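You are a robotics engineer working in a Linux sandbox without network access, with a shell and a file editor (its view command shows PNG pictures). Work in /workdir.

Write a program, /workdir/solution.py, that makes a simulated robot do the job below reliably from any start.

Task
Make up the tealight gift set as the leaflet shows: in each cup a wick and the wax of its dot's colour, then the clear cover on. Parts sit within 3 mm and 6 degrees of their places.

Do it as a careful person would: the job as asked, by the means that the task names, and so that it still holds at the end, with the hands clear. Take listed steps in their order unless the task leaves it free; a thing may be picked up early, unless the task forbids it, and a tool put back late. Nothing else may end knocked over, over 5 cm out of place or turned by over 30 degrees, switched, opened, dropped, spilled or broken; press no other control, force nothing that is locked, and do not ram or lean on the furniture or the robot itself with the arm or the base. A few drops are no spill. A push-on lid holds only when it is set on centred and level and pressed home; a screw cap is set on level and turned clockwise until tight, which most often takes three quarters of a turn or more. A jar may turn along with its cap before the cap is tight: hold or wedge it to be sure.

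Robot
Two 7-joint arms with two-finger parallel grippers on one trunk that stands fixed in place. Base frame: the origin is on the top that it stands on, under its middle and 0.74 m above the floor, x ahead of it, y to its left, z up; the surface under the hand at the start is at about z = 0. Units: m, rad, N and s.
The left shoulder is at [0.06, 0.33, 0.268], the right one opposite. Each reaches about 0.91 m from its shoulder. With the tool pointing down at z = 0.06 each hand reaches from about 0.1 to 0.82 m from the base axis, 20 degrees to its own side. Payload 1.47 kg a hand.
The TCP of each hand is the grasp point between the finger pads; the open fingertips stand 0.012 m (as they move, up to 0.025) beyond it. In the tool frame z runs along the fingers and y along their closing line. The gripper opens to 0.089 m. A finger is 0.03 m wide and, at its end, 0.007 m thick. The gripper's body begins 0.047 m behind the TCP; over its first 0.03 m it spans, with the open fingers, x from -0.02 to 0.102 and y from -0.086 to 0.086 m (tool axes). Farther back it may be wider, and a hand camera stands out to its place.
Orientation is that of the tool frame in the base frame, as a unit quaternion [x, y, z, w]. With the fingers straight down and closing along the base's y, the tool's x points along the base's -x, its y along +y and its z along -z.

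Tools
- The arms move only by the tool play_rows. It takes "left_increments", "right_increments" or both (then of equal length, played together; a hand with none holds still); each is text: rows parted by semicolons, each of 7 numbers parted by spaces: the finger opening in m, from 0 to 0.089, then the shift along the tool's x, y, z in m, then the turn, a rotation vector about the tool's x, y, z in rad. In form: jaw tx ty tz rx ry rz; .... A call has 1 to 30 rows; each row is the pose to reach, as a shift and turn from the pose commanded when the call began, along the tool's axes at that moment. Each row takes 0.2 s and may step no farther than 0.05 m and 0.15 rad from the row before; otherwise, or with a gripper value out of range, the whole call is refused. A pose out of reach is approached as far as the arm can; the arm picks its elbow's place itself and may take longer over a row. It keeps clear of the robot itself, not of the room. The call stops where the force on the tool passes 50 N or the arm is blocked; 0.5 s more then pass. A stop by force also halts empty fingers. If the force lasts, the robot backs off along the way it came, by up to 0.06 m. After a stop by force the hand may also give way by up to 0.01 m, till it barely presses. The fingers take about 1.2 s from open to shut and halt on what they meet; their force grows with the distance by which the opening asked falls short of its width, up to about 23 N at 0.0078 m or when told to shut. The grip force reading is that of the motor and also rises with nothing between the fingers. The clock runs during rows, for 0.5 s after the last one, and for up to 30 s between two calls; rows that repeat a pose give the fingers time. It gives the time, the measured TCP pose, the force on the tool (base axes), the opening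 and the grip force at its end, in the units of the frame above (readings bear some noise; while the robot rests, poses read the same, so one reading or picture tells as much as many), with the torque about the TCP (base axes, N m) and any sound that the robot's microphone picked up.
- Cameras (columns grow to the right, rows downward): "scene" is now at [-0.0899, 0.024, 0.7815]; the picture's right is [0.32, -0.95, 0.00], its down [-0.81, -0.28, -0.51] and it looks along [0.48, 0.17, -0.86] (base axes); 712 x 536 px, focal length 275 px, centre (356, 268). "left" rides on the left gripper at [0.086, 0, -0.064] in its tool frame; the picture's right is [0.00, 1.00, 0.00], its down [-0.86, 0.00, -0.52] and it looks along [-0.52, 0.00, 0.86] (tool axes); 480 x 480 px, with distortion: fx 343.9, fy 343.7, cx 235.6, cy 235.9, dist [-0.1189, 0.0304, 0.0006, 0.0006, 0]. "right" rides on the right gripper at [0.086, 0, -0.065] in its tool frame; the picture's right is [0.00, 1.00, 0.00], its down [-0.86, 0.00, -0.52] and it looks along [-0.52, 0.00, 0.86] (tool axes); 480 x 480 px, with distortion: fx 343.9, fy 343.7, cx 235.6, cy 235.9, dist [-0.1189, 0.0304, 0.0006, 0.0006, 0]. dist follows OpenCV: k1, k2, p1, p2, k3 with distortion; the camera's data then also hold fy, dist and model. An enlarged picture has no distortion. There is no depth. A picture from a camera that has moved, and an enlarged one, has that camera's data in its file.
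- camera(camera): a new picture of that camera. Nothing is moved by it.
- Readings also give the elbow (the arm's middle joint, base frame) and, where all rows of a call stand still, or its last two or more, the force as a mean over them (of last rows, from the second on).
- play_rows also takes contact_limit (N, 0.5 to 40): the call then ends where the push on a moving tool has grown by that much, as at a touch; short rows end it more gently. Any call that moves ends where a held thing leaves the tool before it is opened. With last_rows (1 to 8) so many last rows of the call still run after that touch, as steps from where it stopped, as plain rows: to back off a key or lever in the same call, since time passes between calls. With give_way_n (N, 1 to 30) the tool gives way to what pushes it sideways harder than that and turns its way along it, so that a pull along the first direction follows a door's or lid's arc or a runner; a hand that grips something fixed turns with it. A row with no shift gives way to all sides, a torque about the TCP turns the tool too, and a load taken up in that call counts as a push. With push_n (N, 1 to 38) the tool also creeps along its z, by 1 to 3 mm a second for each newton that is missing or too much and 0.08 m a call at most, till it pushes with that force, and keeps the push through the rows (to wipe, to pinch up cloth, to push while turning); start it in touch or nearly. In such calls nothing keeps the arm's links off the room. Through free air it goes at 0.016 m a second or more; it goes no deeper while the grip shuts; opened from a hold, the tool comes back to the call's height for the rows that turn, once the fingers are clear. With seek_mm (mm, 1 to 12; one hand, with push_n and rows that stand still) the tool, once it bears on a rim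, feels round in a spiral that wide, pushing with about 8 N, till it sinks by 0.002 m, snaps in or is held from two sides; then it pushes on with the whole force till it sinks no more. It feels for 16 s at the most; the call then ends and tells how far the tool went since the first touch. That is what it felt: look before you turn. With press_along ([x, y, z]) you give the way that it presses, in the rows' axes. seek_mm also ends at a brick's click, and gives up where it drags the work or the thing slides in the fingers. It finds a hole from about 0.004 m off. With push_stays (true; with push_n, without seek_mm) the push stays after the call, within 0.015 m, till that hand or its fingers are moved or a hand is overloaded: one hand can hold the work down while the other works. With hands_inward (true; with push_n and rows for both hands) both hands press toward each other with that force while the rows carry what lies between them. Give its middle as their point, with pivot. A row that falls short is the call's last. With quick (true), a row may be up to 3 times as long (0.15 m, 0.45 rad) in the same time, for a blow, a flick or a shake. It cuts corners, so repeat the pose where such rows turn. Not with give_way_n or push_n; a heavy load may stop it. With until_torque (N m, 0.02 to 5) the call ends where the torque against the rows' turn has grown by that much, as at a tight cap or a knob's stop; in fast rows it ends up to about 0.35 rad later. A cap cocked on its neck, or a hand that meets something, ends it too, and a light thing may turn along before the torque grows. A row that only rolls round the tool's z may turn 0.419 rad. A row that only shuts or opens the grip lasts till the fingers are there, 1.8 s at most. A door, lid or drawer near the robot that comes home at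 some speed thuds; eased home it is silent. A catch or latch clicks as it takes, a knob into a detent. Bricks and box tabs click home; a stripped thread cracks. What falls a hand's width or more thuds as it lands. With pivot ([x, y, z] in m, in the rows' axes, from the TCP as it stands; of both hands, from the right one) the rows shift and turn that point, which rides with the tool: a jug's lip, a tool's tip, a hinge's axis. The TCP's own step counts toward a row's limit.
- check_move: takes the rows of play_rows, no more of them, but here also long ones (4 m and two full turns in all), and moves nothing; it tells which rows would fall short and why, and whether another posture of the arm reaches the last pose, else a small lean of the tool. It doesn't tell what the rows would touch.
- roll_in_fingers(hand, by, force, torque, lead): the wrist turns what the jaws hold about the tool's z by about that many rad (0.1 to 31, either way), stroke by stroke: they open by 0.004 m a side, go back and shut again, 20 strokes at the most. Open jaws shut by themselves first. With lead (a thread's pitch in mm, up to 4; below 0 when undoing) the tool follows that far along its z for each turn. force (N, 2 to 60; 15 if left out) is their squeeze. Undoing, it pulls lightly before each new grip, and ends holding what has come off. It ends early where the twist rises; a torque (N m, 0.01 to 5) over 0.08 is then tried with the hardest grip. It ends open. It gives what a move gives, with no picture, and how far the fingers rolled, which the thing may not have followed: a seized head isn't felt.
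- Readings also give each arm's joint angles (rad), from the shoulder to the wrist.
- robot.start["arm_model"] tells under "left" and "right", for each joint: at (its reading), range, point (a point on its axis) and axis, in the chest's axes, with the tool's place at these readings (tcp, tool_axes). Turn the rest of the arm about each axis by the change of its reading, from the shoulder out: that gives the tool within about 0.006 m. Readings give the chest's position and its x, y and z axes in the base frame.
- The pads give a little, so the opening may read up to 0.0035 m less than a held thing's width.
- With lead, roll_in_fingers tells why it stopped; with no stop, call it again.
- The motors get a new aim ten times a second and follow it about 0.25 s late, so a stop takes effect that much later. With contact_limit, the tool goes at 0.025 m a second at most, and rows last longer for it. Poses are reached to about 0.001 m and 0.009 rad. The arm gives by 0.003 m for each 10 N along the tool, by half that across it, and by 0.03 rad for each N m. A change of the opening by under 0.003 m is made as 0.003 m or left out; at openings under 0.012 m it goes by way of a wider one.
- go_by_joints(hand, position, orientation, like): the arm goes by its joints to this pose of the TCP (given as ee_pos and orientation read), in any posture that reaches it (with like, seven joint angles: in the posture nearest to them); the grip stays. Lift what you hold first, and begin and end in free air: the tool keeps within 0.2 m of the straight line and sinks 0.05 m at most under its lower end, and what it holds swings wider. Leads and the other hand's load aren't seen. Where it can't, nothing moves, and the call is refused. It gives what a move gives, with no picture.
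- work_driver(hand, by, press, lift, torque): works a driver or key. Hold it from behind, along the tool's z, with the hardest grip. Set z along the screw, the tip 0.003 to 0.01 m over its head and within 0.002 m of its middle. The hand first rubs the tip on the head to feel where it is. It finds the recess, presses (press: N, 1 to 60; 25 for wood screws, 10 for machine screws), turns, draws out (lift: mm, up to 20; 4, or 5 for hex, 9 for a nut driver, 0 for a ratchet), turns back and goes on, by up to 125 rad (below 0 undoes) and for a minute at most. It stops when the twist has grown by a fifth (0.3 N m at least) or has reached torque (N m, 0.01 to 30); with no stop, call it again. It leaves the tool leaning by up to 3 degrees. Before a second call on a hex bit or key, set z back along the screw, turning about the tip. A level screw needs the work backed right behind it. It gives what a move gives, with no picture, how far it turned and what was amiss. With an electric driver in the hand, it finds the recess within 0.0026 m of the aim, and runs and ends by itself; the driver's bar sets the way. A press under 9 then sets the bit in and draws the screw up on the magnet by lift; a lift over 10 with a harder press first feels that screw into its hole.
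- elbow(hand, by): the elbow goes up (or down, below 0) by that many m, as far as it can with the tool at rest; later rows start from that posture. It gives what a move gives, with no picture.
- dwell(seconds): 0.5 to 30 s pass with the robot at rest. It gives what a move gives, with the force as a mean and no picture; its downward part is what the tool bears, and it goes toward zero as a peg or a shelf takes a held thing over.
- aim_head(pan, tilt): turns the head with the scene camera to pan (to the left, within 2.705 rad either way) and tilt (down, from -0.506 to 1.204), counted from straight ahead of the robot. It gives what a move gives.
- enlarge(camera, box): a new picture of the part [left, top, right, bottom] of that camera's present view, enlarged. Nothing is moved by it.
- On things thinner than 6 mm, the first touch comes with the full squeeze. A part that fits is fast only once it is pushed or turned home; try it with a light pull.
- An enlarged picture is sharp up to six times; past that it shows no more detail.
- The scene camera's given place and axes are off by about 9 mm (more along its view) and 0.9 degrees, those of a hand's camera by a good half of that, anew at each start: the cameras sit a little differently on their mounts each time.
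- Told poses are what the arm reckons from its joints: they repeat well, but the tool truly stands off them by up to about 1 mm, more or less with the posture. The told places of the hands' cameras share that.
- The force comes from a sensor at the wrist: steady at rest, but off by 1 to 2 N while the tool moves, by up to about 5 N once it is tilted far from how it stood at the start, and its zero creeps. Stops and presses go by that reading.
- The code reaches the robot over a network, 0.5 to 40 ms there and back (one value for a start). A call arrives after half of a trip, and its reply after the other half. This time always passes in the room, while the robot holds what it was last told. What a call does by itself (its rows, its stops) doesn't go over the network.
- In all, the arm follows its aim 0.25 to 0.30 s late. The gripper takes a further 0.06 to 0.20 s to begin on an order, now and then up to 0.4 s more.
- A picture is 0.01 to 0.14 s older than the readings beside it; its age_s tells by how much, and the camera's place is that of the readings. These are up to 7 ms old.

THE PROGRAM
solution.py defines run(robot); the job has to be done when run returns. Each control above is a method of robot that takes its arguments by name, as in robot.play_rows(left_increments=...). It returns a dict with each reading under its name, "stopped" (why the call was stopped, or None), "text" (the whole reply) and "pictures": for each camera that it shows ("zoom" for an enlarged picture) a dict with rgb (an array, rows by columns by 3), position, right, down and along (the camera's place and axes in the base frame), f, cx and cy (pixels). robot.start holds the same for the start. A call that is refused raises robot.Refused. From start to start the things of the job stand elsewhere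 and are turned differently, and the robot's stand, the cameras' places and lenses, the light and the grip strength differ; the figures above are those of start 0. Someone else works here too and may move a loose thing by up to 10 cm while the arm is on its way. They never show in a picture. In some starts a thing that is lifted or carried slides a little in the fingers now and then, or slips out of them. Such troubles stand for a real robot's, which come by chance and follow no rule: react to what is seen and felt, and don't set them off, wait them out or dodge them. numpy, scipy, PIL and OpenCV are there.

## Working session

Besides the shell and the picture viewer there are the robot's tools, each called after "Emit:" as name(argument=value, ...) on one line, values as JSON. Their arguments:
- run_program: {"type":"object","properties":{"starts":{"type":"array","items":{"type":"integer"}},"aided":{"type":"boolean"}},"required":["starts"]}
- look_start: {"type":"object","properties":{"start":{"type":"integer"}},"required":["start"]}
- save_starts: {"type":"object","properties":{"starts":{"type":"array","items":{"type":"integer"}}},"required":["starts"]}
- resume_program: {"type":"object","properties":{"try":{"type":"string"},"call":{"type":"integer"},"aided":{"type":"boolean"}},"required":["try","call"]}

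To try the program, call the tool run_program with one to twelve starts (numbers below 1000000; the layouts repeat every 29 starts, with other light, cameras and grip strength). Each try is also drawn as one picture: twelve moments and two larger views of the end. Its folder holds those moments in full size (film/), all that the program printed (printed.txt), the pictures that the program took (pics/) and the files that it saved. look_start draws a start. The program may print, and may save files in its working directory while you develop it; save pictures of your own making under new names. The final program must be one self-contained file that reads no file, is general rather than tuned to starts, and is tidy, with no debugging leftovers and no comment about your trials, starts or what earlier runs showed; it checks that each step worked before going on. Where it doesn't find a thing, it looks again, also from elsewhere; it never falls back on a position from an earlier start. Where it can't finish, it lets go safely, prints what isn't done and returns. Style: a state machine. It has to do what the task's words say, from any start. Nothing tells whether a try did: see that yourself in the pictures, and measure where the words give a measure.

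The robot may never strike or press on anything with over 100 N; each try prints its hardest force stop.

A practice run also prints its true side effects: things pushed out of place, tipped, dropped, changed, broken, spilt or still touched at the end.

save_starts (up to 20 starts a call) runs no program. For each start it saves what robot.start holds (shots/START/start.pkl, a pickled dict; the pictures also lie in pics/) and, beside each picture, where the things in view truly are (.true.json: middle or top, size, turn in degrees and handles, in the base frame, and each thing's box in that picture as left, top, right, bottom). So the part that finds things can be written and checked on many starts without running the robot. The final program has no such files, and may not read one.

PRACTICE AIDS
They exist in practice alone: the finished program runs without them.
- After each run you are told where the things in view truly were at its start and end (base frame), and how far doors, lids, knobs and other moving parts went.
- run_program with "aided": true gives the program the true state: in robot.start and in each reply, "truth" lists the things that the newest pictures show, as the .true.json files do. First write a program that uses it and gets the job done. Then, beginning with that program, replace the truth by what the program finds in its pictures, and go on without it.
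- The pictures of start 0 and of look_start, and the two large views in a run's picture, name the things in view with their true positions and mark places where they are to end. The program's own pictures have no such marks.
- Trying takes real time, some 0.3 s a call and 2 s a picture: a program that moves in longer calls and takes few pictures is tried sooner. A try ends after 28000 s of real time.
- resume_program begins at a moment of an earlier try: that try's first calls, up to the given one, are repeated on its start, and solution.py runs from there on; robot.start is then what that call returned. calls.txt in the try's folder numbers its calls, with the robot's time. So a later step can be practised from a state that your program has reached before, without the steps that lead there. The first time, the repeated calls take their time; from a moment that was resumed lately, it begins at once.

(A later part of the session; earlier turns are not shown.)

View /workdir/dev/m.png

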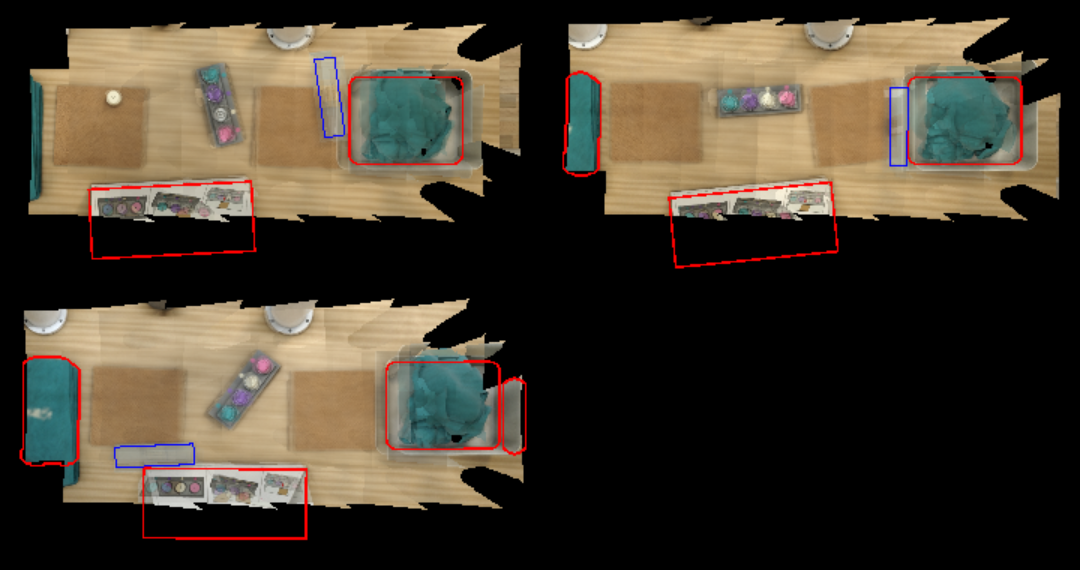

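```bash
cd /workdir && wc -l src/*.py && cat src/l_plan.py
```

```text
   165 src/a_head.py
   205 src/b_view.py
   115 src/c_holder.py
   193 src/d_parts.py
   143 src/e_edges.py
    79 src/f_wicks.py
   253 src/g_room.py
   156 src/k_arm.py
   340 src/l_plan.py
   521 src/m_machine.py
  2170 total


# ---------------------------------------------------------------- the scene and its clearance

ROBOT_COLUMNS = ((0.06, 0.33, 0.07), (-0.02, 0.0, 0.08), (0.06, -0.33, 0.09))
WALLS = (0.645, -0.5)


def hand_spheres(opening):
    """Rows (x, y, z, radius) of spheres that enclose the hand, in the tool frame."""
    half, tip = opening / 2, fingertip(opening)
    side = np.vstack([
        grid([-0.0142, 0.0142], [half + 0.001, half + 0.006], [tip - 0.001], [0.0005]),
        grid(np.linspace(-0.0115, 0.0115, 5), [half + 0.0035], tip - np.arange(0.0036, 0.02, 0.005), [0.0036]),
        grid([-0.009, 0, 0.009], [half + 0.0065], tip - np.array([0.0255, 0.033, 0.0405]), [0.0065]),
        np.linspace([0, half + 0.013, tip - 0.05, 0.014], [0, half + 0.031, -0.066, 0.017], 4),
        [[0, half / 2 + 0.04, -0.082, 0.02], [0, 0.02, -0.067, 0.023], [0.075, 0.015, -0.09, 0.032],
         [0, 0.025, -0.11, 0.044], [-0.06, 0.015, -0.13, 0.032]]])
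    middle = np.vstack([grid(np.linspace(0.03, 0.085, 4), [0], [-0.066], [0.022]), grid([0], [0], [-0.16, -0.2, -0.24], [0.052])])
    return np.vstack([side, side * [1, -1, 1, 1], middle])


def part_spheres(part):
    """Spheres that enclose a part."""
    radius, height = SIZES[part.kind]
    along = np.linspace(-0.08, 0.08, 5) if part.kind == "cover" else np.zeros(1)
    return np.c_[part.middle + np.outer(along, part.axes[:, 0]), np.full(len(along), np.hypot(radius, height / 2))]


def columns(points):
    return np.min([np.hypot(points[..., 0] - x, points[..., 1] - y) - radius for x, y, radius in ROBOT_COLUMNS], 0)


def walls(points):
    return np.minimum(WALLS[0] - points[..., 0], points[..., 1] - WALLS[1])


def unexplored(points):
    """What may stand on the table before it has been looked at."""
    return points[..., 2] - 0.17


@dataclass
class Scene:
    """What is known of the table. Seated parts are kept by their step, in the holder's frame."""
    holder: np.ndarray = None
    boards: list = field(default_factory=list)
    obstacles: list = field(default_factory=lambda: [unexplored])
    loose: list = field(default_factory=list)
    seated: dict = field(default_factory=dict)

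    def parts(self):
        return self.loose + [part.out_of(*frame_of(self.holder)) for part in self.seated.values()]

    def empty_pockets(self):
        return [i for i in range(4) if ("cup", i) not in self.seated]

    def to_holder(self, points):
        u, v, z = np.moveaxis(local(self.holder, points), -1, 0)
        return np.min([outside(np.abs(u) - half, np.maximum(low - v, v - high), z - top)
                       for (half, low, high), top in ((BASE_OUTLINE, DOT_TOP), (PLATFORM_OUTLINE, PLATFORM_TOP))], 0)

    def to_ground(self, points):
        return np.min([points[..., 2]] + [slab(*board, BOARD_TOP)(points) for board in self.boards], 0)

    def known(self, without=None):
        """Distance functions of the robot's stand, the holder and the parts."""
        parts = [partial(distance_to, part) for part in self.parts() if part is not without]
        return [columns] + parts + ([] if self.holder is None else [self.to_holder])

    def crowding(self, spheres, places, axes, scale, without=None):
        """For each pose of the tool, a cost that is 1 for each thing touched and soars beyond that."""
        centres = spheres[:, :3] @ axes.transpose(0, 2, 1) + places[:, None]
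        middle = centres.mean(1)
        extent = np.linalg.norm(centres - middle[:, None], axis=2).max(initial=0) + spheres[:, 3].max() + 5 * scale
        cost = np.zeros(len(places))
        for solid in [self.to_ground, walls] + self.obstacles + self.known(without):
            near = solid(middle) < extent
            if near.any():
                gap = (solid(centres[near]) - spheres[:, 3]).min(1)
                cost[near] += np.exp(-np.maximum(gap, 0) / scale) + 2000 * np.maximum(-gap, 0)
        return cost

    def free_spots(self):
        """A few roomy, level places within easy reach, as rows (x, y, z); those on a board come first."""
        cells = table_cells(np.array([[0.24, -0.12], [0.46, 0.62]]))
        low, high = (np.dstack([cells, np.full(cells.shape[:2], z)]) for z in (-1.0, 0.03))
        inside = np.max([np.full(cells.shape[:2], -1.0)] + [-slab(*board, BOARD_TOP)(low) for board in self.boards], 0)
        room = np.min([solid(high) for solid in self.obstacles + self.known()], 0)
        merit = np.minimum(room, 0.1) + 0.02 * (inside > 0) + 0.1 * np.minimum(np.abs(inside), 0.06)
        spots = np.reshape(peaks(merit * (np.abs(inside) > 0.025), cells, 0.05, 0.04, 6), (-1, 2))
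        return np.c_[spots, BOARD_TOP * (self.to_ground(np.c_[spots, np.full(len(spots), 0.005)]) < 0)]


# ---------------------------------------------------------------- planning

PINCH_WIDTH = {"cup": 0.0403, "wick": 0.0023, "cover": 0.053, **dict.fromkeys(WAXES, 0.0357)}
# How far a part may drop onto its seat where the fingers can't follow it down.
DROP = {"cup": 0.002, "wick": 0.002, "cover": 0.002, **dict.fromkeys(WAXES, 0.005)}
APPROACH, HOVER_LEVEL = 0.05, 0.08
MOST_LEAN, MOST_SEAT_LEAN, MOST_COST, MOST_SEAT_COST = 1.2, 0.65, 9.0, 5.5
RELAY_COST = 1.5
# The greatest tilt from which a part that is let go stands up, and a tilt from which it comes to lie on its side.
RESTING_TILTS = {"wick": (0.42, 1.73), "cover": (0.55, 1.99)}
# Axes, in the tool frame, of a wick that is held by its disc.
ACROSS = np.array([[0.0, 1, 0], [0, 0, 1], [1, 0, 0]])


def approach_opening(kind):
    return PINCH_WIDTH[kind] + 0.012


def release_opening(kind):
    return max(PINCH_WIDTH[kind] + 0.005, 0.012)


def endwise(grip):
    """Whether a part, given in the tool frame, lies with its own up along the fingers' closing line."""
    return abs(grip.up[1]) > 0.7


def pinch_width(grip):
    return SIZES["cover"][1] - 0.0005 if grip.kind == "cover" and endwise(grip) else PINCH_WIDTH[grip.kind]


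def round_grips(kind):
    """Grips that pinch a round part's axis at some depth under its top, at some inset from the fingertips
    and some offset across the pads, with the part leant in the pads' plane; for a wick also those by its disc.
    """
    depths, insets, offsets, leans = [0.006, 0.003, 0.0095], [0.004], [0, -0.007, 0.007], np.arange(-11, 12) * 0.15
    if kind == "wick":
        depths, insets, offsets = np.arange(0.008, 0.029, 0.004), [0.004, 0.0025], [0, -0.006, 0.006, -0.012, 0.012]
        leans = np.arange(-13, 14) * 0.15
    (radius, height), tip = SIZES[kind], fingertip(PINCH_WIDTH[kind])
    for lean, axes in zip(leans, pointing(0, leans).transpose(0, 2, 1)):
        for depth, inset, offset in product(depths, insets, offsets):
            foot = [offset, 0, tip - inset] - axes[:, 2] * (height - depth)
            disc = foot + axes[:, 2] * DISC_HEIGHT + np.outer([-radius, 0, radius], axes[:, 0])
            if kind != "wick" or outside(np.abs(disc[:, 0]) - 0.015, disc[:, 2] - tip).min() > 0.002:
                yield Part(kind, foot, axes, 0.6 * abs(lean) + 30 * abs(offset) + 25 * abs(depth - depths[0]) + 300 * (insets[0] - inset))
    for offset, side in product(offsets, (0, np.pi)) if kind == "wick" else ():
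        yield Part(kind, np.array([offset, 0, tip + 0.0028]), rot("z", side) @ ACROSS, 1.5 + 30 * abs(offset))


def cover_grips():
    """Grips from above across the middle of the cover, whether it stands, lies on a side or lies on its label."""
    for quarter, lean, spin in product(range(4), np.arange(-1, 4) * 0.15, (0, np.pi)):
        level, depth = pointing(0, lean).T, 0.006 if quarter == 2 else 0.016
        axes = level @ rot("x", quarter * np.pi / 2) @ rot("z", spin)
        middle = UP * (fingertip(PINCH_WIDTH["cover"]) - 0.004) - level[:, 2] * (COVER_HALVES[2 - quarter % 2] - depth)
        yield Part("cover", middle - axes[:, 2] * COVER_HALVES[2], axes, 0.6 * abs(lean))


def grips(kind):
    """Ways to hold a part, as its poses in the tool frame with their cost as score, cheapest first."""
    return sorted(cover_grips() if kind == "cover" else round_grips(kind), key=lambda grip: grip.score)


def spun(part):
    """Feet, axes and costs of the poses that will do for a part's; the cover's label should keep its direction."""
    if part.kind == "cover":
        axes, costs = part.axes @ rot("z", np.array([0, np.pi])), np.array([0, 2.0])
    else:
        spins, costs = np.linspace(0, 2 * np.pi, 24, endpoint=False), np.zeros(24)
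        axes = rot("z", np.arctan2(part.up[1], part.up[0])) @ rot("y", part.tilt) @ rot("z", spins)
    return np.tile(part.foot, (len(axes), 1)), axes, costs


@dataclass
class Pose:
    """A pose of the tool, a posture that reaches it, and the cost of choosing it."""
    place: np.ndarray
    axes: np.ndarray
    joints: np.ndarray = None
    cost: float = np.inf


class Planner:
    """Chooses grips, viewpoints and routes. Poses that led to a setback are shunned afterwards."""

    def __init__(self, arm, scene):
        self.arm, self.model, self.scene, self.shunned = arm, arm.model, scene, []

    def forearm_cost(self, joints):
        _, _, elbows, wrists = self.model.forward(joints)
        points = np.linspace(wrists, elbows, 6, axis=1)
        gaps = np.min([solid(points) for solid in self.scene.obstacles + [walls]], 0).min(1) - 0.06
        return np.exp(-np.maximum(gaps, 0) / 0.015) + 500 * np.maximum(-gaps, 0)

    def easiest(self, places, axes, costs, bound=MOST_COST):
        """The cheapest of some poses once the arm's strain is added; its cost is infinite if none will do."""
        best, dislike = Pose(None, None), np.zeros(len(costs))
        for pose in self.shunned:
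            dislike += 1.5 * np.exp(-((places - pose.place) ** 2).sum(1) / 0.03 ** 2 - ((axes - pose.axes) ** 2).sum((1, 2)) / 0.3)
        for i in np.argsort(costs + dislike):
            limit = min(bound, best.cost - dislike[i])
            joints, strain = self.model.best(places[i], axes[i]) if costs[i] < limit else (None, np.inf)
            cost = costs[i] + 0.1 * strain
            if cost < limit:
                cost += self.forearm_cost(joints)[0] + 0.06 * abs(joints[6] - self.arm.joints[6])
            if cost < limit:
                best = Pose(places[i], axes[i], joints, cost + dislike[i])
        return best

    def holding(self, poses, grip, opening, lift=0.0, without=None):
        """Places, axes and costs of the tool poses that hold a part, with this grip, at each of its poses.

        A part that is let go may drop by `lift`; for one that is taken, `without`, the way in has to be clear too.
        """
        (feet, axes, costs), spheres = poses, hand_spheres(opening)
        if without:
            spheres = np.vstack([spheres, spheres - [0, 0, APPROACH, 0]])
        tools = axes @ grip.axes.T
        places = feet - tools @ grip.foot
        lean = np.arccos(np.clip(-tools[:, 2, 2], -1, 1))
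        costs = np.where(lean < MOST_LEAN, costs + 0.7 * lean ** 2, np.inf)
        usable = np.isfinite(costs)
        costs[usable] += self.scene.crowding(spheres, places[usable] + UP * lift, tools[usable], 0.004, without)
        return places, tools, costs

    def seating(self, seat, grip, bound=MOST_COST):
        """The tool's pose that sets a held part on its seat, if it can be with the camera looking along the holder."""
        if seat.kind != grip.kind or np.arccos(np.clip(-grip.up[2], -1, 1)) > MOST_SEAT_LEAN:
            return Pose(None, None)
        places, tools, costs = self.holding(spun(seat), grip, release_opening(grip.kind), DROP[grip.kind])
        facing_off = tools[:, :, 0] @ (placed(self.scene.holder, np.zeros(3)) - seat.foot) * -3
        return self.easiest(places, tools, costs + np.maximum(facing_off, 0), min(bound, MOST_SEAT_COST))

    def hovering(self, pose, seat, grip, spheres):
        """A pose over a seating pose; beside it for the cover, where the camera sees most of the holder past it."""
        lift = UP * (HOVER_LEVEL - seat.foot[2])
        if seat.kind != "cover":
            return self.beside(pose, lift)
        shifts = lift + grid([-0.04, 0, 0.04], [-0.15, -0.12, 0.08, 0.11, 0.14], [0, 0.03]) @ seat.axes.T
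        places, axes = pose.place + shifts, np.tile(pose.axes, (len(shifts), 1, 1))
        sights = (placed(self.scene.holder, holder_curves([])[0]) - places[:, None]) @ pose.axes - CAMERA_PLACE
        hidden = distance_to(grip, CAMERA_PLACE + np.multiply.outer(np.linspace(0.1, 0.8, 15), sights)).min(0) < 0.003
        sights = sights @ CAMERA_AXES
        shown = ~hidden & (np.abs(sights[..., :2]).max(2) < 0.68 * sights[..., 2])
        costs = 4 * (1 - shown.mean(1)) + 3 * np.linalg.norm(shifts - lift, axis=1)
        return self.easiest(places, axes, costs + self.scene.crowding(spheres, places, axes, 0.008))

    def rests(self, kind):
        """Feet, axes and costs of a part's poses on free spots: such that it stands up, or lying where it can be righted."""
        spots, (safe, lying) = self.scene.free_spots(), RESTING_TILTS.get(kind, (0.7, np.pi / 2))
        tilts = np.r_[-lying, np.linspace(-safe, safe, 7), lying]
        spot, yaw, tilt = grid(range(len(spots)), np.linspace(0, 2 * np.pi, 12, endpoint=False), tilts).T
        spots, axes = spots[spot.astype(int)], rot("z", yaw) @ rot("x" if kind == "cover" else "y", tilt)
        feet = spots - axes[:, :, 2] * SIZES[kind][1] / 2
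        feet[:, 2] = spots[:, 2] + foot_height(kind, axes)
        costs = 0.05 * spot + np.where(np.abs(tilt) > safe, 3.0, 0.6 * (tilt / safe) ** 2)
        if kind == "cover":
            spine = spots + UP * 0.03 + np.multiply.outer(np.linspace(-0.09, 0.09, 7), axes[:, :, 0])
            room = np.min([solid(spine) for solid in self.scene.obstacles + self.scene.known()], (0, 1))
            return feet, axes, costs + 200 * np.maximum(0.06 - room, 0)
        for i in np.flatnonzero(np.abs(tilt) > safe):
            tools = pointing(yaw[i] + np.pi * (tilt[i] < 0), 0.8)[None]
            places = spots[i] + UP * 0.015 - tools[:, :, 2] * 0.03
            costs[i] += self.easiest(places, tools, self.scene.crowding(hand_spheres(approach_opening(kind)), places, tools, 0.004)).cost
        return feet, axes, costs

    def setting_down(self, rests, grip, bound=MOST_COST):
        """The tool's pose that leaves a held part in one of its resting poses."""
        return self.easiest(*self.holding(rests, grip, release_opening(grip.kind), 0.001), bound)

    def picking(self, part, seat):
        """The tool's pose that takes a part such that it can go on to a seat, if need be by way of a free spot."""
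        poses, rests = spun(part), self.rests(part.kind)
        best, bound, direct = Pose(None, None), 2 * MOST_COST, part.tilt < 0.1 and part.kind == seat.kind
        for grip in grips(part.kind):
            left = bound - grip.score
            pose = self.easiest(*self.holding(poses, grip, approach_opening(part.kind), without=part), min(left, MOST_COST))
            if pose.cost < left:
                left = min(left - pose.cost, MOST_COST)
                onward = self.seating(seat, grip, left).cost
                if not np.isfinite(onward) and left > RELAY_COST and not (direct and np.isfinite(best.cost)):
                    onward = RELAY_COST + self.setting_down(rests, grip, left - RELAY_COST).cost + MOST_COST / 2 * direct
                if grip.score + pose.cost + onward < bound:
                    best, bound = pose, grip.score + pose.cost + onward
        return best

    def viewpoint(self, point, spheres, earlier=(), distance=0.2, yaws=None, leans=(0.0, 0.3, -0.25)):
        """A pose from which the camera sees a point, and from another side than the earlier views did."""
        yaws = np.linspace(0, 2 * np.pi, 12, endpoint=False) if yaws is None else yaws
        yaw, lean, back, aside, ahead = grid(yaws, leans, [0, 0.04, 0.09], [0, -0.05, 0.05], [0, 0.04]).T
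        axes = pointing(yaw, lean)
        sights = np.einsum("nij,nj->ni", axes, np.outer(distance + back, CAMERA_AXES[:, 2]) + np.c_[ahead, aside, 0 * back])
        places = point - sights - axes @ CAMERA_PLACE
        costs = 6 * back + 4 * np.abs(aside) + 4 * ahead + 0.6 * np.abs(lean - leans[0]) + 0.02 * ((axes - self.arm.axes) ** 2).sum((1, 2))
        costs += 2 * self.scene.crowding(spheres, places, axes, 0.015)
        line = point - unit(sights)[:, None] * np.linspace(0.04, 0.16, 9)[:, None]
        costs += 3 * (np.min([solid(line) for solid in self.scene.obstacles + [columns]], 0).min(1) < 0.008)
        for view in earlier:
            costs += 3 * np.maximum(1 - np.arccos(np.clip(unit(sights) @ unit(point - view.place), -1, 1)) / 0.8, 0) ** 2
        return self.easiest(places, axes, costs)

    def beside(self, pose, shift):
        """A pose shifted, in the posture nearest to its own; the pose itself if that is out of reach."""
        options = self.model.postures(pose.place + shift, pose.axes)
        if not len(options):
            return pose
        return replace(pose, place=pose.place + shift, joints=options[((options - pose.joints) ** 2).sum(1).argmin()])

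    def route(self, goal, spheres):
        """The postures to pass through to a pose: straight, or higher up, or over the middle of the table; None if none is clear."""
        def rating(route):
            steps, lengths = [], []
            for a, b in zip(route, route[1:]):
                length = np.abs(postures_between(a, b, [1]) - a).max()
                shares = np.linspace(0, 1, int(length / 0.05) + 3)
                steps.extend(postures_between(a, b, shares))
                lengths.extend(np.diff(shares, prepend=0) * length)
            crowding = self.scene.crowding(spheres, *self.model.forward(steps)[:2], 0.012) + self.forearm_cost(steps)
            if crowding.max() > max(crowding[0], crowding[-1]) + MOST_COST:
                return np.inf
            return 10 * crowding @ lengths + crowding.max() + 0.3 * len(route)

        start = Pose(self.arm.place, self.arm.axes, self.arm.easy_joints())
        routes = []
        for height in (0, 0.14, 0.19, 0.25, 0.32):
            ends = [self.beside(pose, UP * (height - pose.place[2])).joints if height > pose.place[2] + 0.01 else None
                    for pose in (start, goal)]
            middle = np.array([0.32, np.clip((start.place[1] + goal.place[1]) / 2, -0.1, 0.6), max(height, 0.25)])
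            home = np.r_[self.model.best(middle, pointing(np.pi))[0][:6], (start.joints[6] + goal.joints[6]) / 2]
            for way in ([ends[0], ends[1]], [ends[0], home, ends[1]]):
                routes.append([start.joints, *(q for q in way if q is not None), goal.joints])
        ratings = [rating(route) for route in routes]
        return routes[np.argmin(ratings)] if np.isfinite(min(ratings)) else None

    def path(self, route):
        """The tool's places and axes along a route, a row's step apart, with a pause at each corner."""
        rows = []
        for a, b in zip(route, route[1:]):
            share = np.linspace(0, 1, 60)
            places, axes = self.model.forward(postures_between(a, b, share))[:2]
            turns = Rotation.from_matrix(axes[1:] @ axes[:-1].transpose(0, 2, 1)).magnitude()
            progress = np.r_[0, np.cumsum(np.maximum(np.linalg.norm(np.diff(places, axis=0), axis=1) / 0.035, turns / 0.105) + 1e-6)]
            marks = np.interp(np.linspace(0, progress[-1], int(progress[-1]) + 2)[1:], progress, share)
            rows.append(postures_between(a, b, np.r_[marks, 1]))
        return self.model.forward(np.vstack(rows))[:2]
```

```bash
cd /workdir && sed -n 1,420p src/m_machine.py
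```

```text
# ---------------------------------------------------------------- the state machine

LAYERS = ("cup", "wick", "wax")
SEAT_LEVEL = {"cup": POCKET_FLOOR, "wick": POCKET_FLOOR + CUP_FLOOR, "wax": POCKET_FLOOR + CUP_FLOOR, "cover": POCKET_FLOOR}
# For each layer: how high over its seat a part first meets something, the push in N, and how far short it may stop.
INSERTION = {"cup": (0.008, 7, 0.002), "wick": (0.003, 2, 0.004), "wax": (0.038, 3, 0.008), "cover": (0.008, 9, 0.002)}
SURE = {**dict.fromkeys(SIZES, 0.6), "wick": 0.55}
PLAIN_WICK = 0.7
MOST_SETBACKS, MOST_RELAYS = 8, 6
TWISTED = 1.75


class Setback(Exception):
    """Something didn't work out; once the hand is clear the machine goes on with the state `then`, or a new survey."""

    def __init__(self, trouble, then=None):
        super().__init__(trouble)
        self.then = then


def require(condition, trouble, then=None):
    if not condition:
        raise Setback(trouble, then)


def settled(part):
    """A measured part, set exactly upright or exactly on the table or a board where it nearly is."""
    if part.kind != "cover" and part.tilt < (0.25 if part.kind == "wick" else 0.2):
        part = replace(part, foot=part.middle - UP * SIZES[part.kind][1] / 2, axes=np.eye(3))
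    gap = BOARD_TOP * (part.lowest > BOARD_TOP / 2) - part.lowest
    return part.shifted(UP * gap) if abs(gap) < 0.003 else part


def squeezed(part):
    """A part in the tool frame, as the closing pads leave it: centred between them and square to them."""
    height = SIZES[part.kind][1]
    if part.kind == "cover":
        face = part.axes[:, np.abs(part.axes[1]).argmax()]
        axes = turn(np.cross(face * np.sign(face[1]), [0, 1, 0])) @ part.axes
        return replace(part, foot=part.middle * [1, 0, 1] - axes[:, 2] * height / 2, axes=axes)
    if endwise(part):
        return replace(part, foot=part.foot * [1, 0, 1], axes=rot("z", np.pi * (part.up[1] < 0)) @ ACROSS)
    axes = rot("y", np.arctan2(part.up[0], part.up[2])) @ rot("z", np.pi * (part.axes[1, 1] < 0))
    return replace(part, foot=part.top * [1, 0, 1] - axes[:, 2] * height, axes=axes)


def lowered(views, level):
    """Views in which what rests on a level appears to rest on the table."""
    return [view.within(UP * level, np.eye(3)) for view in views]


def on_holder(part):
    return part.lowest > BOARD_TOP + 0.003


def measure(views, guess):
    """A loose part near a guess, as the views show it."""
    level = (guess.lowest - BOARD_TOP / 2) * on_holder(guess)
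    views, guess = lowered(views, level), guess.shifted(-UP * level)
    if guess.kind == "cover":
        part = fit_cover(views, guess)
    elif guess.kind == "wick":
        part = fit_wick(views, guess)
    else:
        part = fit_round(views, guess.kind, guess.middle[:2])
        part.score *= looks_like(views, part)
    return settled(part.shifted(UP * level))


def measure_seated(views, seat):
    """The part that sits on a seat, as the views show it; None if there is none or it sits badly."""
    hidden = SEAT_LEVEL["cup"] + SIZES["cup"][1] if seat.kind in WAXES else PLATFORM_TOP + 0.002
    twist, most_tilt, least_score = (0.02, 0.05, 0.34) if seat.kind == "cover" else (0.08, 0.1, 0.5)
    part = refit([view.above(hidden) for view in views], seat, 0.002, twist)
    in_place = np.linalg.norm(part.middle - seat.middle) < 0.003 and part.tilt < most_tilt
    bare_cup = seat.kind == "cream" and blotchiness(views, seat) > 0.07
    return part if in_place and part.score > least_score and has_colour(views, part) and not bare_cup else None


def candidates(views, kind, area, taken, level=0.0):
    """What may be loose parts of a kind within an area and on or just over a level, likeliest first."""
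    low = lowered(views, level)
    if kind == "cover":
        guesses = [Part(kind, *frame_of(pose)) for pose in cover_guesses(low, area, taken)]
    elif kind == "wick":
        guesses = wick_guesses(low, area, 14 if len(views) > 2 else 4, taken)
    else:
        guesses = [Part(kind, np.r_[spot, 0]) for spot in round_spots(low, kind, area, 3 if kind in WAXES[:3] else 10)]
    return sorted((measure(views, guess.shifted(UP * level)) for guess in guesses), key=lambda part: -part.score)


class Machine:
    """Each state is a method that does one thing, checks it and returns the next state."""

    def __init__(self, robot):
        self.robot, self.arm, self.scene = robot, Arm(robot, "left"), Scene()
        self.planner = Planner(self.arm, self.scene)
        self.mount, self.sweep, self.sweeps, self.looked_at = np.zeros(6), [], 0, deque(maxlen=10)
        self.colours, self.steps, self.step, self.begun = None, [], None, set()
        self.part = self.held = self.goal = None
        self.setbacks, self.relays = Counter(), Counter()

    def run(self):
        state = self.make_room
        while state and self.setbacks[self.step] <= MOST_SETBACKS + 2:
            try:
                state = state()
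            except (Setback, self.robot.Refused, ValueError, IndexError) as trouble:
                print(f"{self.describe(self.step)}: {trouble}")
                self.setbacks[self.step] += 1
                then = getattr(trouble, "then", None) or (self.survey if self.sweeps else self.make_room)
                state = partial(self.recover, then if self.setbacks[self.step] <= MOST_SETBACKS else self.finish)
        undone = [self.describe(step) for step in self.steps if step not in self.scene.seated]
        print("The gift set is made up." if self.steps and not undone else f"Not done: {', '.join(undone) or 'everything'}.")

    # ---- helpers

    def describe(self, step):
        if step is None:
            return "looking round"
        return "the cover" if step[0] == "cover" else f"the {step[0]} at the {self.colours[step[1]]} dot"

    def kind(self, step):
        return self.colours[step[1]] if step[0] == "wax" else step[0]

    def seat(self, step):
        """Where a step's part belongs."""
        along = 0 if step[0] == "cover" else POCKET_X[step[1]]
        return Part(self.kind(step), np.array([along, 0, SEAT_LEVEL[step[0]]])).out_of(*frame_of(self.scene.holder))

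    def load(self):
        """The held part in the base frame."""
        return self.held.out_of(self.arm.place, self.arm.axes)

    def spheres(self, opening=None):
        """The hand as it is, or at another opening while it is empty, and its load."""
        if self.held:
            return np.vstack([hand_spheres(self.arm.width), part_spheres(self.held)])
        return hand_spheres(opening or self.arm.width)

    def snap(self, box=None):
        """A view of the hand camera, or an enlarged one of a box of its picture."""
        if box:
            picture = self.robot.enlarge(camera="left", box=box)["pictures"]["zoom"]
        else:
            self.arm.read(self.robot.dwell(seconds=0.5))
            picture = self.robot.camera(camera="left")["pictures"]["left"]
        view = View(picture, self.arm.place, self.arm.axes, self.mount)
        return view.without(hull_points(self.load())) if self.held else view

    def snap_between_fingers(self, box):
        return self.snap(box).within(self.arm.place, self.arm.axes).whole()

    def moved(self, ran):
        require(ran, "the move was cut short")

    def rise(self):
        """Lifts the hand high over the middle of the table."""
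        arm = self.arm
        self.moved(arm.shift(UP * max(0.2 - arm.place[2], 0)))
        self.moved(arm.glide(np.array([np.clip(arm.place[0], 0.3, 0.36), min(arm.place[1], 0.65), 0.33])))
        arm.raise_elbow()

    def travel(self, goal):
        """Takes the hand to a pose on a clear way, after easing the arm where it has wound itself up."""
        require(goal.joints is not None, "no pose of the hand is clear and in reach")
        self.goal = goal
        self.arm.raise_elbow()
        if abs(self.arm.joints[2]) > TWISTED:
            self.note("twisted", self.arm.joints)
            self.rise()
            self.moved(self.arm.swing(self.arm.easy_joints()))
        route = self.planner.route(goal, self.spheres())
        if route is None:
            self.note("no route", self.arm.place, goal.place)
            self.rise()
            route = self.planner.route(goal, self.spheres())
        require(route is not None, "there is no clear way")
        self.moved(self.arm.follow(*self.planner.path(route)))
        self.arm.raise_elbow()
        require(not self.held or self.has_hold(), "the part slipped out")

    def view_from(self, pose):
        self.travel(pose)
        if not self.held and self.arm.jaw < WIDE_OPEN:
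            self.arm.grip(WIDE_OPEN)
        return self.snap()

    def look(self, point, distance=0.2, details=(), yaws=None):
        """Two views of a point from different sides, and for each of the details two enlarged ones."""
        views, enlarged = [], [[] for _ in details]
        for _ in range(2):
            views.append(self.view_from(self.planner.viewpoint(point, self.spheres(WIDE_OPEN), views, distance, yaws)))
            for detail, pair in zip(details, enlarged):
                pair.append(self.snap(views[-1].box_round(detail, 0.036)))
        return views, enlarged

    def closely(self, guess):
        """A loose part near a guess as two views from close by show it, and those views."""
        if guess.kind == "cover":
            broadside = flat_pose(guess)[2] + grid([-np.pi / 2, np.pi / 2], [0, -0.35, 0.35, -0.7, 0.7]).sum(1)
            views, enlarged = self.look(guess.middle, 0.25, yaws=broadside)
        else:
            views, enlarged = self.look(guess.middle, details=[guess.middle] * (guess.kind == "wick"))
        found = measure(views, guess)
        if guess.kind == "wick":
            found = refit(enlarged[0], measure(enlarged[0], found), 0.002, 0.08)
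        elif guess.kind != "cover":
            found = replace(refit(views, found, 0.003, 0.2), score=found.score)
        return settled(found), views

    def has_hold(self):
        return abs(self.arm.width - pinch_width(self.held)) < (0.0017 if self.held.kind == "wick" else 0.002)

    def let_go(self):
        """Opens the fingers a little and draws them away, upward in their own plane."""
        self.arm.grip(release_opening(self.held.kind))
        self.held, closing = None, self.arm.axes[:, 1]
        self.moved(self.arm.shift(0.05 * unit(UP - closing * closing[2])))

    def is_new(self, part):
        """Whether a find is neither a known part nor a picture on something tall."""
        clear = min(solid(np.r_[part.middle[:2], 0.055]) for solid in self.scene.obstacles) > -0.01
        rivals = self.scene.loose + [other for other in self.scene.parts() if other.kind == part.kind]
        core = np.linspace(part.foot, part.top, 20)
        return clear and all(distance_to(other, part.middle) > 0.006 and distance_to(other, core).min() > 0 for other in rivals)

    def adopt(self, finds):
        """Adds the best of some finds to the loose parts, as far as they are sure, new and wanted."""
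        for part in sorted(finds, key=lambda part: -part.score):
            if part.score > SURE[part.kind] and self.missing(part.kind) > 0 and self.is_new(part):
                self.scene.loose.append(part)

    def confirm(self, guesses, looks):
        """Looks closely at the likeliest guesses at missing parts, and round them for wicks; adopts what proves true."""
        while guesses and looks:
            guesses.sort(key=lambda part: part.score)
            guess = guesses.pop()
            fresh = self.is_new(guess) and all(np.linalg.norm(guess.middle - seen) > 0.012 for seen in self.looked_at)
            if fresh and guess.score > FAINT and self.missing(guess.kind) > 0:
                (found, views), looks = self.closely(guess), looks - 1
                self.note("close look", guess, found)
                self.looked_at.append(guess.middle)
                self.adopt([found])
                guesses += self.wicks_in(views, guess.middle[:2] + [[-0.09], [0.09]])

    def wicks_in(self, views, area):
        if self.missing("wick") <= 0:
            return []
        return candidates([view.past(self.scene.obstacles) for view in views], "wick", area, self.taken)

    def taken(self, points):
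        return np.min([solid(points) - 0.003 for solid in self.scene.known()] + [solid(points) for solid in self.scene.obstacles], 0) < 0.001

    def missing(self, kind):
        wanted = sum(self.kind(step) == kind for step in self.steps if step not in self.scene.seated)
        return wanted - sum(part.kind == kind for part in self.scene.loose + [self.held] if part)

    def map_obstacles(self):
        wood, known = wood_tones(self.sweep), self.scene.known()
        self.scene.boards = find_boards(self.sweep, wood)
        self.scene.obstacles = find_obstacles(self.sweep, wood, lambda points: np.min([solid(points) for solid in known], 0))

    def examine(self, pocket):
        """Looks at a pocket, or for None at the cover's seat, and records what sits there."""
        steps = [step for step in self.steps if step[1] == pocket and step[0] in self.begun]
        middle = self.seat(steps[-1]).middle
        views, enlarged = self.look(middle, 0.24) if pocket is None else self.look(middle, details=[middle])
        holder, share = track_holder(views, self.scene.holder, [i for i in self.scene.empty_pockets() if i != pocket], pocket is None)
        if share > 0.3:
            self.scene.holder = holder
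        hidden = False
        for step in reversed(steps):
            part = self.seat(step) if hidden else measure_seated(enlarged[0] if enlarged else views, self.seat(step))
            self.note("examined", step, share, part, part and (part.middle - self.seat(step).middle) * 1000)
            self.scene.seated.pop(step, None)
            if part:
                self.scene.seated[step] = part.into(*frame_of(self.scene.holder))
                hidden |= part.kind in WAXES

    # ---- states

    def make_room(self):
        """Parks the right arm high up and lifts the left hand over the table."""
        right = Arm(self.robot, "right")
        right.read(self.robot.elbow(hand="right", by=0.3))
        right.shift([-0.03, 0, 0.1])
        self.moved(right.swing(np.array([0.1, -0.6, 0, 1.6, 0, 0.9, np.clip(right.joints[6], -2.5, 2.5)])))
        self.rise()
        return self.survey

    def survey(self):
        """Sweeps the camera over the table, each time along another path, and finds the holder."""
        axes = pointing(np.pi / 2 + np.pi * (self.sweeps // 2 % 2), 0.45)
        stations = [(0.38 - 0.11 * ((i + self.sweeps) % 2), y, 0.29) for i, y in enumerate(np.linspace(-0.2, 0.7, 10))]
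        self.sweep, self.sweeps = [], self.sweeps + 1
        for station in stations[::1 if self.arm.place[1] < 0.25 else -1]:
            places = (station - axes @ CAMERA_PLACE)[None]
            pose = self.planner.easiest(places, axes[None], self.scene.crowding(self.spheres(WIDE_OPEN), places, axes[None], 0.01))
            if pose.joints is not None:
                self.sweep.append(self.view_from(pose))
        pose = find_holder(self.sweep)
        if self.colours is None:
            require(pose is not None, "the holder is not in sight")
            self.scene.holder = pose
            return self.calibrate
        fits = [track_holder(facing_views(self.sweep, guess[:2]), guess, self.scene.empty_pockets(), "cover" in self.begun, 0.004)
                for guess in [self.scene.holder] + ([] if pose is None else [np.r_[pose, 0]])]
        holder, share = max(fits, key=lambda fit: fit[1])
        self.note("holder", holder, [fit[1] for fit in fits])
        require(share > 0.4, "the holder is not in sight")
        self.scene.holder = holder
        return self.inspect if self.begun and not (self.held and self.held.kind == "cover") else self.take_stock

    def calibrate(self):
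        """Looks at the empty holder from all round, and at the fingers, to fit the camera's mount; reads the dots."""
        views = [view for view in self.sweep if holder_guesses(view)]
        self.map_obstacles()
        middle = placed(self.scene.holder, UP * 0.02)
        for yaw, lean in ((1.2, 0.5), (1.2, 0.0), (2.9, 0.1), (4.5, 0.0), (4.5, 0.5)):
            pose = self.planner.viewpoint(middle, self.spheres(WIDE_OPEN), (), 0.19, yaw + np.array([0, -0.4, 0.4]), lean + np.array([0, 0.3, -0.3]))
            if pose.joints is not None:
                views.append(self.view_from(pose))
        self.arm.grip(0.04)
        fingers = self.snap_between_fingers(views[-1].box_round(self.arm.place + 0.012 * self.arm.axes[:, 2], 0.042))
        mount = self.mount.copy()
        holder, share = calibrate(views, fingers, self.arm.width, self.mount, self.scene.holder)
        colours = [colour_at(views, dot) for dot in placed(holder, DOTS)]
        self.note("calibrated", holder, self.mount, share, colours)
        if share < 0.55 or set(colours) != set(WAXES):
            self.mount[:] = mount
            raise Setback("the holder and its dots don't read clearly")
        self.scene.holder, self.colours = np.r_[holder, 0], colours
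        pockets = np.argsort(columns(placed(holder, POCKETS))).tolist()
        self.steps = [*product(LAYERS, pockets), ("cover", None)]
        return self.take_stock

    def inspect(self):
        """Looks again at what has been assembled."""
        for pocket in [None] if "cover" in self.begun else range(4):
            self.examine(pocket)
        return self.take_stock

    def take_stock(self):
        """Finds the loose parts in the sweep; what it shows only faintly gets a closer look."""
        self.scene.loose, guesses = [part for part in self.scene.loose if part.kind == "wick"], []
        for kind in ("cover", *WAXES, "cup"):
            if self.missing(kind) > 0:
                guesses += [part for part in candidates(self.sweep, kind, WORK_AREA, self.taken)
                            if self.scene.to_holder(part.middle * [1, 1, 0]) > 0]
                self.adopt(part for part in guesses if part.kind == kind)
        self.map_obstacles()
        if self.held:
            return self.choose
        guesses += self.wicks_in(self.sweep, WORK_AREA)
        self.adopt(part for part in guesses if part.score > PLAIN_WICK)
        self.confirm(guesses, 7)
        return self.search_holder if any(self.missing(kind) > 0 for kind in SIZES) else self.choose

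    def search_holder(self):
        """Looks on and beside the holder for the parts that are still missing."""
        holder = self.scene.holder
        views = [view for x in (-0.05, 0.05) for view in self.look(placed(holder, [x, 0, 0.03]), 0.22)[0]]
        guesses = [part for kind in SIZES if self.missing(kind) > 0 for level in (0, 0.016, 0.028, 0.04)
                   for part in candidates(views, kind, holder[:2] + [[-0.14], [0.14]], lambda points: columns(points) < 0, level)]
        self.note("on holder", sorted(guesses, key=lambda part: -part.score)[:4])
        self.confirm([part for part in guesses if part.score > 0.5], 3)
        return self.choose

    def choose(self):
        """Takes up the first step that isn't done, and a part for it; what has strayed onto the holder comes first."""
        self.step = next((step for step in self.steps if step not in self.scene.seated), None)
        if self.step is None:
            return self.finish
        if self.held:
            return self.carry
        parts = [part for part in self.scene.loose if on_holder(part)]
        parts = parts or sorted((part for part in self.scene.loose if part.kind == self.kind(self.step)), key=lambda part: part.tilt)
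        require(parts, "no such part is in sight")
        self.part = parts[self.setbacks[self.step] // 2 % len(parts)]
        return self.locate

    def locate(self):
        """Measures the chosen part from close by."""
        found = self.closely(self.part)[0]
        self.scene.loose.remove(self.part)
        self.note("located", found)
        require(found.score > SURE[found.kind], "the part is not where it was")
        self.scene.loose.append(found)
        self.part = found
        return self.grasp

    def grasp(self):
        """Takes the part and lifts it."""
        arm, part = self.arm, self.part
        pose = self.planner.picking(part, self.seat(self.step))
        require(pose.joints is not None, "there is no room to take the part")
        self.note("pick", pose.place, pose.axes[:, 2], pose.cost, part.into(pose.place, pose.axes))
        arm.grip(approach_opening(part.kind))
        self.travel(self.planner.beside(pose, -APPROACH * pose.axes[:, 2]))
        shift, likeness = level_shift(self.snap(), part, 0.004)
        self.note("shift", shift, likeness)
        self.scene.loose.remove(part)
        require(likeness > 0.42, "the part has been moved")
        self.moved(arm.glide(pose.place + shift - 0.035 * pose.axes[:, 2], pose.axes))
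        arm.glide(pose.place + shift, pose.axes, contact_limit=3)
        require(np.linalg.norm(arm.place - pose.place - shift) < 0.003, "the fingers met something")
        if part.kind == "wick" and part.tilt > 1.45 and not endwise(part.into(arm.place, arm.axes)):
            arm.shift(UP * -0.003, step=0.001, contact_limit=2.5)
            self.note("sunk", arm.place - pose.place - shift)
        self.held = squeezed(part.shifted(shift).into(arm.place, arm.axes))
        arm.grip(max(pinch_width(self.held) - 0.005, 0))
        require(self.has_hold(), "the fingers missed the part")
        self.begun.add(self.step[0])
        self.moved(arm.shift(UP * 0.02))
        self.moved(arm.shift(-0.04 * arm.axes[:, 2]))
        require(self.has_hold(), "the part slipped out")
        return self.carry
```

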